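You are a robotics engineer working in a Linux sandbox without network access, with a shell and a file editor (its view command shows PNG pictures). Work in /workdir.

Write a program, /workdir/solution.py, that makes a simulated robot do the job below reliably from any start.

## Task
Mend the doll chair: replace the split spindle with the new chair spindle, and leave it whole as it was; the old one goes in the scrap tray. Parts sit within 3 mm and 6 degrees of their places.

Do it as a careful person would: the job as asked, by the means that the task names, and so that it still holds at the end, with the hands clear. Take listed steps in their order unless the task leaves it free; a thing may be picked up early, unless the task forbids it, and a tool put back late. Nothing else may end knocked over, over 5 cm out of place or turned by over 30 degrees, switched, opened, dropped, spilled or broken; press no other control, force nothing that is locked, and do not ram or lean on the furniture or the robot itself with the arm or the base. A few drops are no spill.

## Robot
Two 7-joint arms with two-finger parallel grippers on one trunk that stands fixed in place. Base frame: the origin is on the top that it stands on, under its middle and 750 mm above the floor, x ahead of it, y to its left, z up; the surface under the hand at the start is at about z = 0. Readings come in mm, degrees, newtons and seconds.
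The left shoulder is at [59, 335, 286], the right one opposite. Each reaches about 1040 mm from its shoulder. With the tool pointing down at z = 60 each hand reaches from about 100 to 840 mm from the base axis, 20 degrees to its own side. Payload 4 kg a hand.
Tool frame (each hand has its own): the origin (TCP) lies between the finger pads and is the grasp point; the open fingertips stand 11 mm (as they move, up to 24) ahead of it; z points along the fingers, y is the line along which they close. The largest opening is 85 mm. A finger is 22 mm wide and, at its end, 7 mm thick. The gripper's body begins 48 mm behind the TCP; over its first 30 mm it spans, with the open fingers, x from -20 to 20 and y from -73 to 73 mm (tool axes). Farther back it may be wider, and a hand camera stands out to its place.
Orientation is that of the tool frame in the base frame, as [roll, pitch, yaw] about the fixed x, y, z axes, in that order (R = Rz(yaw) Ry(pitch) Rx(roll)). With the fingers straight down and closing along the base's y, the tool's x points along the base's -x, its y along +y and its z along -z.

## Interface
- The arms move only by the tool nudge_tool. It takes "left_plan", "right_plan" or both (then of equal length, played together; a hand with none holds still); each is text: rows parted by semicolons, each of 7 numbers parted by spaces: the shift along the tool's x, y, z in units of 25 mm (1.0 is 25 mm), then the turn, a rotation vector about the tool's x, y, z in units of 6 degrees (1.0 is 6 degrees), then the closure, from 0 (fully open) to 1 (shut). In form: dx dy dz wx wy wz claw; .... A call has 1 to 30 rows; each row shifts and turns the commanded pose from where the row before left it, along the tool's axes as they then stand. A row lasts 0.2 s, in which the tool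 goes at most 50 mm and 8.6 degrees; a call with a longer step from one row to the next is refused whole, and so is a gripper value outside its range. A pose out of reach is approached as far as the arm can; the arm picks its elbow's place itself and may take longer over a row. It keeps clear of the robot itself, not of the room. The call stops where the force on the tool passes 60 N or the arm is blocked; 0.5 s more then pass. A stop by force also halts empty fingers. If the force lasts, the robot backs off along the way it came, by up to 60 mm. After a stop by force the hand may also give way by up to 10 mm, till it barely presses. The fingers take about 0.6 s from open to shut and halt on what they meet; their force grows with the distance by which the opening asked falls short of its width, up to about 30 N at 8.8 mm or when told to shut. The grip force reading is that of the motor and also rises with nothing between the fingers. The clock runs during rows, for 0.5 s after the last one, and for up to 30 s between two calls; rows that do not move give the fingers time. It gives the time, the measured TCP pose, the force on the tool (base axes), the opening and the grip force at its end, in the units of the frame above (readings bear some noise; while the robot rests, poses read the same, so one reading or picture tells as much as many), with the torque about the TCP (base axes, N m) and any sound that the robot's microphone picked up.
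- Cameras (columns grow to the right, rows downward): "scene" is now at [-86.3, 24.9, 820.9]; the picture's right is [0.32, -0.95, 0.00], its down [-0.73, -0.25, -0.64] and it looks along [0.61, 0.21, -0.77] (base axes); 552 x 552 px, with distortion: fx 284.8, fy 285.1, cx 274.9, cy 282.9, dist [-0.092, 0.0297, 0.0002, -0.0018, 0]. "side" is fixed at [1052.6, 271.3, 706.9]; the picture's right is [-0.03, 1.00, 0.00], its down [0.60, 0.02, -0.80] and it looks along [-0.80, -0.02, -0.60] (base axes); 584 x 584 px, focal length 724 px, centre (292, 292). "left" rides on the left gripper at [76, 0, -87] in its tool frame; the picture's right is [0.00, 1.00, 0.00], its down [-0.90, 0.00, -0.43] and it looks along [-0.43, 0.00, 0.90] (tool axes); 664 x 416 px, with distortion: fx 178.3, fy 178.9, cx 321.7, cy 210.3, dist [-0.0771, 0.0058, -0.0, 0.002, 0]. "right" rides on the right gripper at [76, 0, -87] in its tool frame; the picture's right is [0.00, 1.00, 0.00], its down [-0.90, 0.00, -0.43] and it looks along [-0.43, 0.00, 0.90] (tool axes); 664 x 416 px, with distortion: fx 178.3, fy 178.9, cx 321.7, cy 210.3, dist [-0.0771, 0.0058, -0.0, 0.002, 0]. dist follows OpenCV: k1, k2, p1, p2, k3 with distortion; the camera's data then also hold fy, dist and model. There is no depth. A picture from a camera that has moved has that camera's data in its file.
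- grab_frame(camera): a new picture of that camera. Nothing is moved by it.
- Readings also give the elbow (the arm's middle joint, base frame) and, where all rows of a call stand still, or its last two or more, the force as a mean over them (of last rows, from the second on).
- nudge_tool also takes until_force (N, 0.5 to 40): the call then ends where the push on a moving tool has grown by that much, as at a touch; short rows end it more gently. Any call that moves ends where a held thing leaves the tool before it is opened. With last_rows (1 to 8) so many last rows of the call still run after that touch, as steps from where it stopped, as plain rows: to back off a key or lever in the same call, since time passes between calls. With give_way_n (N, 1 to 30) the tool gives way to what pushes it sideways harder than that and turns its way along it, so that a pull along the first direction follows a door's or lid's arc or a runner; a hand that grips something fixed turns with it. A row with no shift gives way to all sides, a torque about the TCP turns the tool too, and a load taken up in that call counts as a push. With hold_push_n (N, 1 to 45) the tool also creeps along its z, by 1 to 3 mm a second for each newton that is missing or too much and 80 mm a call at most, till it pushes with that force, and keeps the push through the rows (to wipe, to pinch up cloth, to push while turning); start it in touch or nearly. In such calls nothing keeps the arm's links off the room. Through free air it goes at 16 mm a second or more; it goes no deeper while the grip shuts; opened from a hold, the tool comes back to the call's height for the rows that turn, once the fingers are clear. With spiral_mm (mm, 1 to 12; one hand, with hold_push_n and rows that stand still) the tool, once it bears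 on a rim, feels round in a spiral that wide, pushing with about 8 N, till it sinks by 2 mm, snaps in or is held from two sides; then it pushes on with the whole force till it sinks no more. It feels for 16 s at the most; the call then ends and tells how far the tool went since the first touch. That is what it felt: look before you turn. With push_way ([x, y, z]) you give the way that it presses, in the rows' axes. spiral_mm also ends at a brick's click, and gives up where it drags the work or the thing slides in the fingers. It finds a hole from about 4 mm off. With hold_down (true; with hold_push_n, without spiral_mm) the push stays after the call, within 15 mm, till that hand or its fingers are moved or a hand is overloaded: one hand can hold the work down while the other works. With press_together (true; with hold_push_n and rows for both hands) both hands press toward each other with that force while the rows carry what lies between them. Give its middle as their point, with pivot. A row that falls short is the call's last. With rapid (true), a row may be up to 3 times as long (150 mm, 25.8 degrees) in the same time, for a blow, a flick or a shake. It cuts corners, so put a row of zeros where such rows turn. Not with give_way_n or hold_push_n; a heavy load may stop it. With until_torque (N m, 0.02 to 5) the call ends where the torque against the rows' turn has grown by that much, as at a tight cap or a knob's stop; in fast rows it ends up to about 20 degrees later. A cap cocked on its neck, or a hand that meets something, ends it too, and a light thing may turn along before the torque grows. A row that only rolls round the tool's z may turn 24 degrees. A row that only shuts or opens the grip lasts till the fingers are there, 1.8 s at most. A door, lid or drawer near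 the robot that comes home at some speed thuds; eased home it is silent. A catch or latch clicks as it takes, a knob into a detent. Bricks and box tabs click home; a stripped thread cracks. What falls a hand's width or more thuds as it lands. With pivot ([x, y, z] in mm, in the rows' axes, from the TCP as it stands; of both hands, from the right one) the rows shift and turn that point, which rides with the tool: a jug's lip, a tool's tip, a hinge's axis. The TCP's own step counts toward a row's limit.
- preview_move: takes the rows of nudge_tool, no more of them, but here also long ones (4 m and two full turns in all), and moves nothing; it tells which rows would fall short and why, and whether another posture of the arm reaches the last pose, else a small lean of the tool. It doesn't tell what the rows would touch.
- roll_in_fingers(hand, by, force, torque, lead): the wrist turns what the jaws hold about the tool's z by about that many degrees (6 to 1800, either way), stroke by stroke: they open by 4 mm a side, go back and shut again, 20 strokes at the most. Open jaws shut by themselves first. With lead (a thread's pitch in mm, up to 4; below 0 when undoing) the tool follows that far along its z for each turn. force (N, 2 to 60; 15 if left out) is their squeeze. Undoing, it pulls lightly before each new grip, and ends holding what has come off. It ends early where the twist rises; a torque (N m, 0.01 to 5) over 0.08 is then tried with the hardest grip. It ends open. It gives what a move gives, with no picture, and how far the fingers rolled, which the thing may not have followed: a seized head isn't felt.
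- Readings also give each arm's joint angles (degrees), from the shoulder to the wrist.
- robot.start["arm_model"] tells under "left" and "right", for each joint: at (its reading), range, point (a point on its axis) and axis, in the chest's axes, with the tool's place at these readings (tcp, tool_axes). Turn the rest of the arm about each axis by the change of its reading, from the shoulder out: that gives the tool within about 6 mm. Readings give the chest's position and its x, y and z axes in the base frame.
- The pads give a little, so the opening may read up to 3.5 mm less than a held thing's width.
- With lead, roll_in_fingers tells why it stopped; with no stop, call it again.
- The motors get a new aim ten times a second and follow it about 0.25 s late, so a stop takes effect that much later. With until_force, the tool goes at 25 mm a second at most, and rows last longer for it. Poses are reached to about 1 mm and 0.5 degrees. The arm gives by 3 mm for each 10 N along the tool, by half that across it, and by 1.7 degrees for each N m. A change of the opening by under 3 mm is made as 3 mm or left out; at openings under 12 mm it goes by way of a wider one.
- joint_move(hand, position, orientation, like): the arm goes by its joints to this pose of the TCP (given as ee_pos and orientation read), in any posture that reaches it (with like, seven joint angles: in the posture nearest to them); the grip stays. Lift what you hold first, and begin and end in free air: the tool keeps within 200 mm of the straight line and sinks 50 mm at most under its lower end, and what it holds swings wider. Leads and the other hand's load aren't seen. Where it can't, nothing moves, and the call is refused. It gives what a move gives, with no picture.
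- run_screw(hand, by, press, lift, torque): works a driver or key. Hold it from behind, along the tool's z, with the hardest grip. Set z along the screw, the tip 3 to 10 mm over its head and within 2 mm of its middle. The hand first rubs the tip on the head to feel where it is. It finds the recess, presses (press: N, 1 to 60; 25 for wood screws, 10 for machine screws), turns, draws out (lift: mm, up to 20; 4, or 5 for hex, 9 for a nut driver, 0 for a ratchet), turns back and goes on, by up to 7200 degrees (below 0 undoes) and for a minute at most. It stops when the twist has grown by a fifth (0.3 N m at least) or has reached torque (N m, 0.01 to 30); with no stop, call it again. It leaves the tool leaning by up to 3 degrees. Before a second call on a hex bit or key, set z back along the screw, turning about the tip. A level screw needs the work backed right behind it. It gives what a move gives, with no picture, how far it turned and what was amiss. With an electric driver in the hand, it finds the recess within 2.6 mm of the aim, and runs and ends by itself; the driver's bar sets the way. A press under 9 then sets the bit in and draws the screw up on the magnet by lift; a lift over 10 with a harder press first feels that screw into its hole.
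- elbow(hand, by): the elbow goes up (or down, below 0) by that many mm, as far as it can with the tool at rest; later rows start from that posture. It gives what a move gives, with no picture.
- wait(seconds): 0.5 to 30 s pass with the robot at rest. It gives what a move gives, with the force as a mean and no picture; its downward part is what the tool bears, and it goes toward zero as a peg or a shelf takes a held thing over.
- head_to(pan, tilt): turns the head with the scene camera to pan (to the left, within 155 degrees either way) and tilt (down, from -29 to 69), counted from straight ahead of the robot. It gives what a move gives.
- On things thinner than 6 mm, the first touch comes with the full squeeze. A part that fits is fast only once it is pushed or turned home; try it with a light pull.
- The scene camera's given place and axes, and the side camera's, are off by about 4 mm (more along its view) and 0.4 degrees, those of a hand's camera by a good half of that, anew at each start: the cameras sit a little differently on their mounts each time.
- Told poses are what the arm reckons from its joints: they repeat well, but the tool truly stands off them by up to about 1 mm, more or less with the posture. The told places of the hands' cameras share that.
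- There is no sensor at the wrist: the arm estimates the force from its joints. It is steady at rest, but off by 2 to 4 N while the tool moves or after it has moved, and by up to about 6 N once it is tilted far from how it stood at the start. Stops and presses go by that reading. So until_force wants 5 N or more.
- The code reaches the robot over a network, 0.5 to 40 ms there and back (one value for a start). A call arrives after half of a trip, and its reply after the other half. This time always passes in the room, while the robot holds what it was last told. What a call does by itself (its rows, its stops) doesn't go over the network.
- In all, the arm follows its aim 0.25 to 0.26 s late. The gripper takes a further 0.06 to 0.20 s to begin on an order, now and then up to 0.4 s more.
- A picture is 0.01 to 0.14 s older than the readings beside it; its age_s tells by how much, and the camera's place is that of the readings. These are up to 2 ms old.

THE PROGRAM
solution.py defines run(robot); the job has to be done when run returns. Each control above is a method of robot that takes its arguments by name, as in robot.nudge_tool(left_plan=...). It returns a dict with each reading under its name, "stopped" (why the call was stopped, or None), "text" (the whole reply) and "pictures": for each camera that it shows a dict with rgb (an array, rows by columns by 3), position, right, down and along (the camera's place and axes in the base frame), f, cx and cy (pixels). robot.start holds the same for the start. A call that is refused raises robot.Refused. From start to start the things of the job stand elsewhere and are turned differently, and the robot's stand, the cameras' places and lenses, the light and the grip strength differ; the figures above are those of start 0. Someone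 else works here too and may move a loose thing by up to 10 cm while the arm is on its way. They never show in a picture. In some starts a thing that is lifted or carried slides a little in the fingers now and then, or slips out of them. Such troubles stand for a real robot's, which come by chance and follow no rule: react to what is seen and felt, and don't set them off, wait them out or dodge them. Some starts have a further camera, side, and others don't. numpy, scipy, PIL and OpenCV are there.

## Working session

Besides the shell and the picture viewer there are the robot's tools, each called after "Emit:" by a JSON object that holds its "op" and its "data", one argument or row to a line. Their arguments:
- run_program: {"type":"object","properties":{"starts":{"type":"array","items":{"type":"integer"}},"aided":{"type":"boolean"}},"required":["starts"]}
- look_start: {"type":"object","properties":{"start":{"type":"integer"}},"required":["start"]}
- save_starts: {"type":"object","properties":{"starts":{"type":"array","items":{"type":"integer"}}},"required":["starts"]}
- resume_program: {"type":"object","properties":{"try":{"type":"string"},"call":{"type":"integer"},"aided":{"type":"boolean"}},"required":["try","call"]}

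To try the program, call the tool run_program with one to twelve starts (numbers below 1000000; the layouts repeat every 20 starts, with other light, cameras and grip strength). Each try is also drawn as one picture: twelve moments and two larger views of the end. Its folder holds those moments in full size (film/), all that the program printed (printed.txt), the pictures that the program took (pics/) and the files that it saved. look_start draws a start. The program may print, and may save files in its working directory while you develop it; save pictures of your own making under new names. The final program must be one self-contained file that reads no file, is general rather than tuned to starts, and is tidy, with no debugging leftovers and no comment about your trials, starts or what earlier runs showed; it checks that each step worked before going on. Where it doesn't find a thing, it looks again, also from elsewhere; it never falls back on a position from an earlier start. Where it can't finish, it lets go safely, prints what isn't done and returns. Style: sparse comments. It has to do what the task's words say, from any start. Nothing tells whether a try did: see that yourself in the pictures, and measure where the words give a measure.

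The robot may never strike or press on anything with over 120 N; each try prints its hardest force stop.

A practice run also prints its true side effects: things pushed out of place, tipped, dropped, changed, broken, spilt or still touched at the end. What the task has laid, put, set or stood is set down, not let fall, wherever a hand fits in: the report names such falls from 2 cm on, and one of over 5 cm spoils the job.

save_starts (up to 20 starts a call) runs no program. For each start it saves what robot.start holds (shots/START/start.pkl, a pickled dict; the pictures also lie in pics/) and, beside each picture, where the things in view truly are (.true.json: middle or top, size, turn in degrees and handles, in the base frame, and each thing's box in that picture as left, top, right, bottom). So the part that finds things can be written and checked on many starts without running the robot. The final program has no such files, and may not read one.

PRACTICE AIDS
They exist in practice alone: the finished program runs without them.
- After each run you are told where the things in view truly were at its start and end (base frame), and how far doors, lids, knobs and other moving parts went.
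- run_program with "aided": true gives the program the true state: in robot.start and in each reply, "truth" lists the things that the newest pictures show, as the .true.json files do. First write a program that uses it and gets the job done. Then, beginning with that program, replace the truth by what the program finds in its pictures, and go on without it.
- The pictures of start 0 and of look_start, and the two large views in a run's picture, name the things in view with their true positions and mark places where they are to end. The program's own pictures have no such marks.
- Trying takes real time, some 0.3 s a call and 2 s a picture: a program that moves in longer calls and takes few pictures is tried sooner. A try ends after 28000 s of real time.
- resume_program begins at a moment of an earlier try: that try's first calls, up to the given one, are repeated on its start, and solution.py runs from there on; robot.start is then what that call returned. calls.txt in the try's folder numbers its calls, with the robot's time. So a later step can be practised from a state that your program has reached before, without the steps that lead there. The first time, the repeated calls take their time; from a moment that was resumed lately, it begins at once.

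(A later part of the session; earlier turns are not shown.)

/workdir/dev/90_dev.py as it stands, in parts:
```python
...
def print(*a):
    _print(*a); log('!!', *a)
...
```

View /workdir/pics/s113.png

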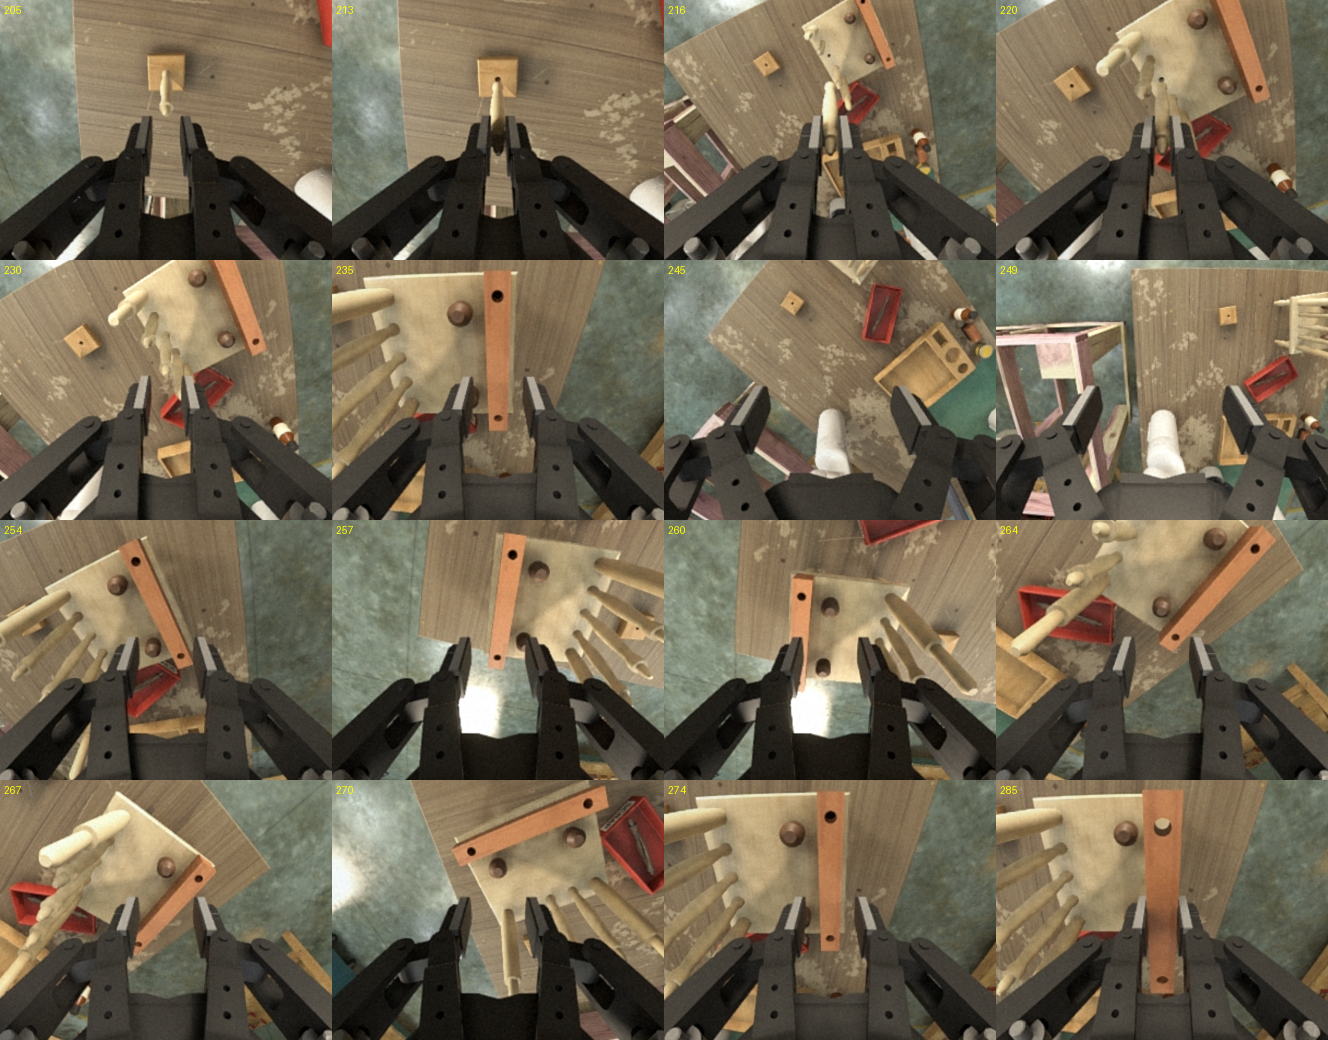

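Emit:
{"op": "run_program", "data": {
  "starts": [115,116,117,118,119,120,121,122]
}}

```text
start 115: the program ran to its end; ended at 408 s after 283 calls; force stops 0; side effects: none; picture: runs/039_start115/film.png
truly, at the start (base frame, mm): doll chair middle [559.0, 286.0, 122.0], turned 6.0 degrees; chair spindle middle [524.0, 332.0, 154.0], turned 6.0 degrees; chair spindle middle [554.0, 505.0, 71.0], turned 44.0 degrees; chair spindle middle [584.0, 339.0, 154.0], turned 6.0 degrees; crest rail middle [554.0, 335.0, 218.0], turned 6.0 degrees; walnut finial middle [494.0, 329.0, 243.0], turned 6.0 degrees; walnut finial middle [614.0, 342.0, 243.0], turned 6.0 degrees; split spindle middle [554.0, 335.0, 154.0], turned 6.0 degrees; chair scrap top [349.0, 425.0, 5.0], turned 20.0 degrees; oil bottle middle [478.0, -25.0, 45.0], turned 45.0 degrees; wax brush middle [424.0, -80.0, 20.0], turned 45.0 degrees; oak gift tray middle [284.0, 53.0, 15.0], turned 45.0 degrees; beeswax tin middle [363.0, -140.0, 15.0], turned 45.0 degrees
truly, at the end (base frame, mm): doll chair middle [559.0, 286.0, 122.0], turned 6.0 degrees; chair spindle middle [524.0, 332.0, 154.0], turned 5.0 degrees; chair spindle middle [553.0, 336.0, 154.0], turned 96.0 degrees; chair spindle middle [584.0, 339.0, 154.0], turned 6.0 degrees; crest rail middle [554.0, 336.0, 218.0], turned 6.0 degrees; walnut finial middle [494.0, 329.0, 243.0], turned -83.0 degrees; walnut finial middle [613.0, 342.0, 243.0], turned 6.0 degrees; split spindle middle [350.0, 424.0, 12.0], turned 19.0 degrees; chair scrap top [349.0, 425.0, 5.0], turned 20.0 degrees; spindle holder middle [554.0, 504.0, 10.0], turned 44.0 degrees; beeswax tin middle [363.0, -140.0, 15.0], turned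 45.0 degrees

start 116: the program ran to its end; ended at 413 s after 280 calls; force stops 0; side effects: none; picture: runs/039_start116/film.png
truly, at the start (base frame, mm): doll chair middle [599.0, 307.0, 122.0], turned 1.0 degrees; chair spindle middle [568.0, 356.0, 154.0], turned 1.0 degrees; chair spindle middle [391.0, 439.0, 71.0], turned 40.0 degrees; chair spindle middle [628.0, 357.0, 154.0], turned 1.0 degrees; crest rail middle [598.0, 357.0, 218.0], turned 1.0 degrees; walnut finial middle [538.0, 355.0, 243.0], turned 1.0 degrees; walnut finial middle [658.0, 358.0, 243.0], turned 1.0 degrees; split spindle middle [598.0, 357.0, 154.0], turned 1.0 degrees; chair scrap top [471.0, 127.0, 5.0], turned -146.0 degrees; oil bottle middle [407.0, -25.0, 45.0], turned 45.0 degrees; wax brush middle [353.0, -80.0, 20.0], turned 45.0 degrees; scrap tray middle [471.0, 127.0, 15.0], turned -146.0 degrees; oak gift tray middle [213.0, 53.0, 15.0], turned 45.0 degrees; beeswax tin middle [293.0, -140.0, 15.0], turned 45.0 degrees; spindle holder middle [391.0, 439.0, 10.0], turned 40.0 degrees
truly, at the end (base frame, mm): doll chair middle [598.0, 305.0, 122.0], turned 2.0 degrees; chair spindle middle [566.0, 354.0, 154.0], turned 2.0 degrees; chair spindle middle [596.0, 356.0, 154.0], turned 92.0 degrees; chair spindle middle [626.0, 356.0, 154.0], turned 2.0 degrees; crest rail middle [596.0, 355.0, 218.0], turned 2.0 degrees; walnut finial middle [537.0, 354.0, 243.0], turned -88.0 degrees; walnut finial middle [657.0, 357.0, 243.0], turned -2.0 degrees; split spindle middle [471.0, 127.0, 12.0], turned 34.0 degrees; chair scrap top [471.0, 127.0, 5.0], turned -146.0 degrees

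start 117: the program ran to its end; ended at 404 s after 278 calls; force stops 0; side effects: none; picture: runs/039_start117/film.png
truly, at the start (base frame, mm): doll chair middle [544.0, 318.0, 122.0], turned 54.0 degrees; chair spindle middle [485.0, 322.0, 154.0], turned 54.0 degrees; chair spindle middle [517.0, 492.0, 71.0], turned 69.0 degrees; chair spindle middle [520.0, 371.0, 154.0], turned 54.0 degrees; crest rail middle [503.0, 347.0, 218.0], turned 54.0 degrees; walnut finial middle [468.0, 298.0, 243.0], turned 54.0 degrees; walnut finial middle [538.0, 395.0, 243.0], turned 54.0 degrees; split spindle middle [503.0, 347.0, 154.0], turned 54.0 degrees; chair scrap top [355.0, 406.0, 5.0], turned 23.0 degrees; scrap tray middle [355.0, 406.0, 15.0], turned 23.0 degrees; spindle holder middle [517.0, 492.0, 10.0], turned 69.0 degrees; oil bottle middle [478.0, -25.0, 45.0], turned 45.0 degrees
truly, at the end (base frame, mm): doll chair middle [542.0, 318.0, 122.0], turned 54.0 degrees; chair spindle middle [484.0, 323.0, 154.0], turned 54.0 degrees; chair spindle middle [501.0, 347.0, 154.0], turned 9.0 degrees; chair spindle middle [519.0, 372.0, 154.0], turned 54.0 degrees; crest rail middle [502.0, 347.0, 218.0], turned 54.0 degrees; walnut finial middle [467.0, 298.0, 243.0], turned -35.0 degrees; walnut finial middle [537.0, 396.0, 243.0], turned 55.0 degrees; split spindle middle [357.0, 407.0, 12.0], turned 23.0 degrees; chair scrap top [355.0, 406.0, 5.0], turned 23.0 degrees; spindle holder middle [518.0, 492.0, 10.0], turned 69.0 degrees; scrap tray middle [355.0, 406.0, 15.0], turned 23.0 degrees; beeswax tin middle [363.0, -140.0, 15.0], turned 45.0 degrees

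start 118: the program ran to its end; ended at 470 s after 299 calls; force stops 0; side effects: none; picture: runs/039_start118/film.png
truly, at the start (base frame, mm): doll chair middle [615.0, 299.0, 122.0], turned 30.0 degrees; chair spindle middle [564.0, 327.0, 154.0], turned 30.0 degrees; chair spindle middle [374.0, 510.0, 71.0], turned 48.0 degrees; chair spindle middle [616.0, 357.0, 154.0], turned 30.0 degrees; crest rail middle [590.0, 342.0, 218.0], turned 30.0 degrees; walnut finial middle [538.0, 312.0, 243.0], turned 30.0 degrees; walnut finial middle [642.0, 372.0, 243.0], turned 30.0 degrees; split spindle middle [590.0, 342.0, 154.0], turned 30.0 degrees; chair scrap top [471.0, 111.0, 5.0], turned 156.0 degrees; oil bottle middle [407.0, -25.0, 45.0], turned 45.0 degrees; scrap tray middle [471.0, 111.0, 15.0], turned 156.0 degrees; wax brush middle [353.0, -80.0, 20.0], turned 45.0 degrees; beeswax tin middle [293.0, -140.0, 15.0], turned 45.0 degrees; oak gift tray middle [213.0, 53.0, 15.0], turned 45.0 degrees; spindle holder middle [374.0, 510.0, 10.0], turned 48.0 degrees
truly, at the end (base frame, mm): doll chair middle [615.0, 300.0, 122.0], turned 30.0 degrees; chair spindle middle [564.0, 329.0, 154.0], turned 30.0 degrees; chair spindle middle [590.0, 344.0, 154.0], turned 105.0 degrees; chair spindle middle [616.0, 358.0, 154.0], turned 30.0 degrees; crest rail middle [590.0, 343.0, 218.0], turned 30.0 degrees; walnut finial middle [538.0, 314.0, 243.0], turned -63.0 degrees; walnut finial middle [642.0, 373.0, 243.0], turned 31.0 degrees; split spindle middle [468.0, 113.0, 12.0], turned -36.0 degrees; chair scrap top [471.0, 111.0, 5.0], turned 156.0 degrees; beeswax tin middle [293.0, -140.0, 15.0], turned 45.0 degrees

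start 119: the program ran to its end; ended at 422 s after 282 calls; force stops 0; side effects: none; picture: runs/039_start119/film.png
truly, at the start (base frame, mm): doll chair middle [536.0, 259.0, 122.0], turned 9.0 degrees; chair spindle middle [498.0, 304.0, 154.0], turned 9.0 degrees; chair spindle middle [460.0, 444.0, 71.0], turned 67.0 degrees; chair spindle middle [558.0, 313.0, 154.0], turned 9.0 degrees; crest rail middle [528.0, 309.0, 218.0], turned 9.0 degrees; walnut finial middle [469.0, 299.0, 243.0], turned 9.0 degrees; walnut finial middle [587.0, 318.0, 243.0], turned 9.0 degrees; split spindle middle [528.0, 309.0, 154.0], turned 9.0 degrees; chair scrap top [304.0, 383.0, 5.0], turned 54.0 degrees; oil bottle middle [407.0, -25.0, 45.0], turned 45.0 degrees
truly, at the end (base frame, mm): doll chair middle [537.0, 260.0, 122.0], turned 8.0 degrees; chair spindle middle [500.0, 305.0, 154.0], turned 8.0 degrees; chair spindle middle [529.0, 310.0, 154.0], turned 128.0 degrees; chair spindle middle [559.0, 314.0, 154.0], turned 9.0 degrees; crest rail middle [530.0, 310.0, 218.0], turned 9.0 degrees; walnut finial middle [470.0, 301.0, 243.0], turned -79.0 degrees; walnut finial middle [589.0, 319.0, 243.0], turned 9.0 degrees; split spindle middle [305.0, 384.0, 12.0], turned 42.0 degrees; chair scrap top [304.0, 383.0, 5.0], turned 54.0 degrees; spindle holder middle [460.0, 444.0, 10.0], turned 67.0 degrees

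start 120: the program ran to its end; ended at 424 s after 289 calls; force stops 0; side effects: none; picture: runs/039_start120/film.png
truly, at the start (base frame, mm): doll chair middle [594.0, 217.0, 122.0], turned 54.0 degrees; chair spindle middle [536.0, 223.0, 154.0], turned 54.0 degrees; chair spindle middle [571.0, 433.0, 71.0], turned 63.0 degrees; chair spindle middle [572.0, 271.0, 154.0], turned 54.0 degrees; crest rail middle [554.0, 247.0, 218.0], turned 54.0 degrees; walnut finial middle [518.0, 199.0, 243.0], turned 54.0 degrees; walnut finial middle [590.0, 295.0, 243.0], turned 54.0 degrees; split spindle middle [554.0, 247.0, 154.0], turned 54.0 degrees; chair scrap top [459.0, 346.0, 5.0], turned 130.0 degrees; oil bottle middle [407.0, -25.0, 45.0], turned 45.0 degrees; spindle holder middle [571.0, 433.0, 10.0], turned 63.0 degrees; wax brush middle [353.0, -80.0, 20.0], turned 45.0 degrees; scrap tray middle [459.0, 346.0, 15.0], turned 130.0 degrees; oak gift tray middle [213.0, 53.0, 15.0], turned 45.0 degrees
truly, at the end (base frame, mm): doll chair middle [594.0, 218.0, 122.0], turned 54.0 degrees; chair spindle middle [536.0, 223.0, 154.0], turned 54.0 degrees; chair spindle middle [553.0, 248.0, 154.0], turned 7.0 degrees; chair spindle middle [571.0, 272.0, 154.0], turned 54.0 degrees; crest rail middle [553.0, 248.0, 218.0], turned 54.0 degrees; walnut finial middle [518.0, 199.0, 243.0], turned -36.0 degrees; walnut finial middle [589.0, 296.0, 243.0], turned 53.0 degrees; split spindle middle [459.0, 346.0, 12.0], turned -38.0 degrees; chair scrap top [459.0, 346.0, 5.0], turned 130.0 degrees; spindle holder middle [571.0, 433.0, 10.0], turned 63.0 degrees; scrap tray middle [459.0, 346.0, 15.0], turned 130.0 degrees

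start 121: the program ran to its end; ended at 420 s after 291 calls; force stops 0; side effects: none; picture: runs/039_start121/film.png
truly, at the start (base frame, mm): doll chair middle [593.0, 205.0, 122.0], turned 59.0 degrees; chair spindle middle [535.0, 205.0, 154.0], turned 59.0 degrees; chair spindle middle [484.0, 507.0, 71.0], turned 24.0 degrees; chair spindle middle [566.0, 257.0, 154.0], turned 59.0 degrees; crest rail middle [550.0, 231.0, 218.0], turned 59.0 degrees; walnut finial middle [519.0, 179.0, 243.0], turned 59.0 degrees; walnut finial middle [581.0, 282.0, 243.0], turned 59.0 degrees; split spindle middle [550.0, 231.0, 154.0], turned 59.0 degrees; chair scrap top [431.0, 316.0, 5.0], turned 143.0 degrees; oil bottle middle [407.0, -25.0, 45.0], turned 45.0 degrees; wax brush middle [353.0, -80.0, 20.0], turned 45.0 degrees; oak gift tray middle [213.0, 53.0, 15.0], turned 45.0 degrees; beeswax tin middle [293.0, -140.0, 15.0], turned 45.0 degrees
truly, at the end (base frame, mm): doll chair middle [594.0, 206.0, 122.0], turned 59.0 degrees; chair spindle middle [536.0, 206.0, 154.0], turned 59.0 degrees; chair spindle middle [551.0, 232.0, 154.0], turned -31.0 degrees; chair spindle middle [567.0, 257.0, 154.0], turned 59.0 degrees; crest rail middle [552.0, 232.0, 218.0], turned 59.0 degrees; walnut finial middle [521.0, 180.0, 243.0], turned -8.0 degrees; walnut finial middle [583.0, 283.0, 243.0], turned 61.0 degrees; split spindle middle [431.0, 317.0, 12.0], turned -37.0 degrees; chair scrap top [431.0, 316.0, 5.0], turned 143.0 degrees; scrap tray middle [431.0, 316.0, 15.0], turned 143.0 degrees

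start 122: the program ran to its end; ended at 428 s after 296 calls; force stops 0; side effects: none; picture: runs/039_start122/film.png
truly, at the start (base frame, mm): doll chair middle [478.0, 459.0, 122.0], turned 93.0 degrees; chair spindle middle [429.0, 426.0, 154.0], turned 93.0 degrees; chair spindle middle [587.0, 583.0, 71.0], turned 66.0 degrees; chair spindle middle [426.0, 486.0, 154.0], turned 93.0 degrees; crest rail middle [428.0, 456.0, 218.0], turned 93.0 degrees; walnut finial middle [431.0, 396.0, 243.0], turned 93.0 degrees; walnut finial middle [425.0, 516.0, 243.0], turned 93.0 degrees; split spindle middle [428.0, 456.0, 154.0], turned 93.0 degrees; chair scrap top [599.0, 245.0, 5.0], turned 19.0 degrees; oak gift tray middle [319.0, 88.0, 15.0], turned 45.0 degrees; oil bottle middle [513.0, 10.0, 45.0], turned 45.0 degrees; wax brush middle [459.0, -45.0, 20.0], turned 45.0 degrees; beeswax tin middle [399.0, -105.0, 15.0], turned 45.0 degrees
truly, at the end (base frame, mm): doll chair middle [478.0, 459.0, 122.0], turned 93.0 degrees; chair spindle middle [429.0, 427.0, 154.0], turned 93.0 degrees; chair spindle middle [428.0, 457.0, 154.0], turned 121.0 degrees; chair spindle middle [427.0, 487.0, 154.0], turned 93.0 degrees; crest rail middle [428.0, 457.0, 218.0], turned 93.0 degrees; walnut finial middle [431.0, 397.0, 243.0], turned 70.0 degrees; walnut finial middle [425.0, 517.0, 243.0], turned 95.0 degrees; split spindle middle [599.0, 243.0, 12.0], turned 7.0 degrees; chair scrap top [599.0, 245.0, 5.0], turned 19.0 degrees; spindle holder middle [586.0, 583.0, 10.0], turned 66.0 degrees
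```

```bash
cd /workdir/runs && cat 039_start1*/printed.txt; cd 039_start115 && python3 - <<'EOF'
from PIL import Image, ImageDraw
import glob
fs=sorted(glob.glob('pics/*_left.png'))
print(len(fs))
fs=[fs[i] for i in (7,8,9,10,-5,-4,-2,-1)]
W,H=330,330
im=Image.new('RGB',(W*4,H*2))
for i,f in enumerate(fs):
    a=Image.open(f).crop((267,150,377,260)).resize((W,H),Image.BICUBIC); ImageDraw.Draw(a).text((4,4),f[5:8],fill=(255,255,0)); im.paste(a,(i%4*W,i//4*H))
im.save('/workdir/pics/fin115.png')
EOF
```

```text
42
```

View /workdir/pics/fin115.png

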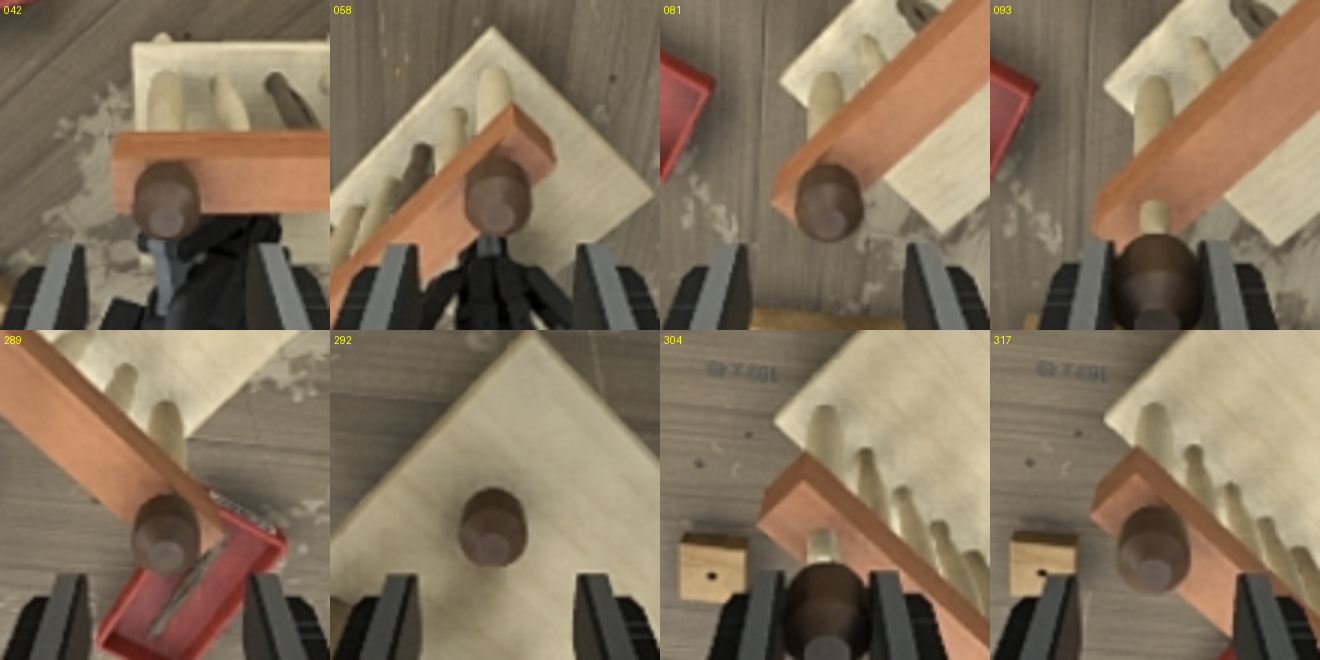

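```bash
cd /workdir/dev && cat f2.py f5.py
```

```text
# kinematic dry run of the whole job (no vision): f2.py first step [jitter seed]
exec(open('lib.py').read())
import sys,time
class Kin:
    class Refused(Exception): pass
    def __init__(s,i): s.start=start(i); s.rows=0; s.worst=99
    def set(s,arm,pose):
        R={arm.side+'_ee_pos':pose.p,arm.side+'_orientation':Rotation.from_matrix(pose.R).as_euler('xyz',degrees=True),arm.side+'_elbow':arm.joints(pose)[0],arm.side+'_joint angles':arm.posture(pose),'stopped':None,'text':''}
        return R
    def nudge_tool(s,left_plan=None,right_plan=None,until_force=0):
        J=s.J; arm=J.left if left_plan else J.right; pose=s.cmd.get(arm.side) or arm.pose
        for r in (left_plan or right_plan).split(';'):
            r=np.array(r.split(),float); assert norm(r[:3])*25<=50 and norm(r[3:6])*6<=8.6,r
            pose=pose.stepped(np.r_[r[:3]*25,r[3:6]*6]); s.rows+=1
            if arm is J.left and arm.slack(pose)<s.worst:
                import traceback; s.worst=arm.slack(pose); s.where=' '.join(f.name for f in traceback.extract_stack()[2:-2])+f' {pose.p.round()} lean {pose.lean:.0f} '+str(np.round(arm.posture(pose)))
        s.cmd[arm.side]=pose; R=s.set(arm,pose)
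        near=min(J.parts,key=lambda p:norm(p.pose.p-pose.p)-40*(p.width<15 and pose.p[2]<215 and not J.rail.site is J.rail.home)) if not J.held else J.held
        R[arm.side+'_grip_width']=(s.target.width if arm is J.left else 0) if r[6]==1 else (1-r[6])*85.3
        R['text']='heard: snap' if until_force>15 else 'heard: pop' if sys._getframe(3).f_code.co_name=='loosen' and not until_force else ''
        return R
    def preview_move(s,**k): return dict(text='')
    def joint_move(s,hand,position,orientation,like):
        s.cmd[hand]=Pose(position,Rotation.from_euler('xyz',orientation,degrees=True).as_matrix()); return s.set(s.J.left,s.cmd[hand])
class Dry(Job):
    def look(s): return None
    def measure(s,*a,**k): return []
    def press(s,*a): pass
    def touch_down(s,goal,hover): s.left.move(goal.moved(min(hover,30)*UP)); s.left.move(goal); return 0.0
    def clear_spot(s,part):
        grid=lattice(WORK_AREA,400,10); spots=grid.reshape(-1,3)
        gaps=np.min([shape.distance(pose.inv()(spots)) for shape,pose in s.bodies(part)],0)
        return spots[np.argmax(np.minimum(np.minimum(spots[:,1]-150,gaps-30),130)-np.abs(norm((spots-s.left.shoulder)[:,:2])-450)/4-norm(spots-part.pose.p)/15)]
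    def seize(s,part,*a): s.robot.target=part; super().seize(part,*a)
    def find(s,thing,views):
        if thing is s.chair:
            for _ in zip(range(2),s.tour(s.vantages(WORK_AREA))): pass
        thing.put(s.true[thing.name]); thing.lost=thing.doubtful=False
    def detect(s,views,thing,*a): s.find(thing,views)
    def spot_split(s,v): pass
    def go(s,goal):
        room=s.room(arm=s.right); travel=s.left.travel
        super().go(goal)
def fit(*a,**k): pass
def support(*a): return 1
_cw=cheapest_way; LOG=[]
def cheapest_way(t,a,b):
    w=_cw(t,a,b)
    if w: LOG.append(max(t[c] for c in w[2:-2]) if len(w)>4 else 0)
    return w
class V: told=camera=Pose()
Dry.look=lambda s:V
rng=np.random.default_rng(int(sys.argv[3])) if len(sys.argv)>3 else None
for i in range(int(sys.argv[1]),20,int(sys.argv[2])) if __name__=='__main__' else ():
    t0=time.time(); T=truth_of(i); C,t,h=layout(T); K=Kin(i); K.cmd={}; J=K.J=Dry(K); LOG.clear()
    b=[x for x in T if x['name']=='oil bottle']; b=b[0]['centre'] if b else (900,-300)
    J.true={'chair':C,'scrap tray':upright(*t.p[:2],0,t.yaw),'spindle holder':upright(*h.p[:2],0,h.yaw),'oil bottle':upright(*b[:2])}
    if rng:
        k=['chair','scrap tray','spindle holder'][i%3]
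        for _ in range(100):
            new=J.true[k].moved(flat(rng.uniform(0,360))*rng.uniform(40,100))@upright(0,0,0,rng.uniform(-20,20)); P={**J.true,k:new}
            ctr={n:(p([0,-50,0]) if n=='chair' else p.p) for n,p in P.items()}; rad={'chair':100,'scrap tray':75,'spindle holder':35,'oil bottle':20}
            if all(norm(ctr[k]-ctr[n])>rad[k]+rad[n] for n in P if n!=k): J.true[k]=new; break
    J.mend(); J.withdraw(); J.report()
    print(i,'rows',K.rows,'slack',round(K.worst,1),'tolls',np.sort(LOG)[-3:].round(),K.where if K.worst<-1 and 'vantages' not in K.where else '',J.true['chair'].p.round(),round(J.true['chair'].yaw),flush=True)
# kinematic dry run on mixed layouts: f5.py seed count
import sys,io,contextlib
__name__='x'; argv=sys.argv; sys.argv=argv[:1]; exec(open('f2.py').read()); sys.argv=argv
rng=np.random.default_rng(int(sys.argv[1])); L={}
for i in range(20):
    T=truth_of(i); b=[x for x in T if x['name']=='oil bottle']
    if b: L[i]=upright(*b[0]['centre'][:2],0,b[0]['yaw']),[upright(*p.p[:2],0,p.yaw) for p in layout(T)]
sh=SHOULDERS['left']*[1,1,0]; ok=lay=0
Dry.laid=0
_st=Dry.stopovers
def st(s,p): s.laid+=1; return _st(s,p)
Dry.stopovers=st
for n in range(int(sys.argv[2])):
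    while True:
        i,j=rng.choice(list(L),2); j=12 if rng.random()<.15 else j; M=L[j][0]@L[i][0].inv()
        b=L[j][0]; U=rng.uniform
        C=b@upright(U(200,385),U(25,350),0,U(-75,80))@upright(0,50); t=b@upright(U(80,305),U(35,415),0,U(0,360)); h=b@upright(U(295,470),U(180,410),0,U(-45,45))
        if max(norm(C([u,0,0])-sh) for u in(-60,60))>632: continue
        c=C([0,-50,0]); r=[norm(p.p-sh) for p in(C,t,h)]
        if 270<r[0]<600 and 200<r[1]<570 and 200<r[2]<620 and norm(c-t.p)>185 and norm(c-h.p)>158 and norm(t.p-h.p)>118 and norm(t.p-b.p)>140: break
    K=Kin(int(j)); K.cmd={}; J=K.J=Dry(K); J.true={'chair':C,'scrap tray':t,'spindle holder':h,'oil bottle':b}
    o=io.StringIO()
    with contextlib.redirect_stdout(o): J.mend(); J.withdraw(); J.report()
    o=o.getvalue(); ok+=not o; lay+=bool(J.laid)
    if o or (K.worst<-5 and 'survey' not in K.where): print(n,i,j,'r',np.round(r),'rel',round(wrap(C.yaw-bearing(C.p-sh))),'tray',C.inv()(t.p)[:2].round(),round(wrap(t.yaw-bearing(t.p-sh))),'holder',C.inv()(h.p)[:2].round(),'slack',round(K.worst),'|',' '.join(dict.fromkeys(o.replace('Trouble: ','').split('\n')))[:90],flush=True)
print('clean',ok,'of',n+1,'layovers',lay)
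```

```bash
cd /workdir && md5sum solution.py runs/038_start103/solution.py runs/039_start122/solution.py && awk 'length>120' solution.py | wc -l && tail -6 solution.py
```

```text
a2cc5a0a6daecc9e4a11601cb219ed01  solution.py
a2cc5a0a6daecc9e4a11601cb219ed01  runs/038_start103/solution.py
a2cc5a0a6daecc9e4a11601cb219ed01  runs/039_start122/solution.py
0

def run(robot):
    job = Job(robot)
    job.mend()
    job.withdraw()
    job.report()
```

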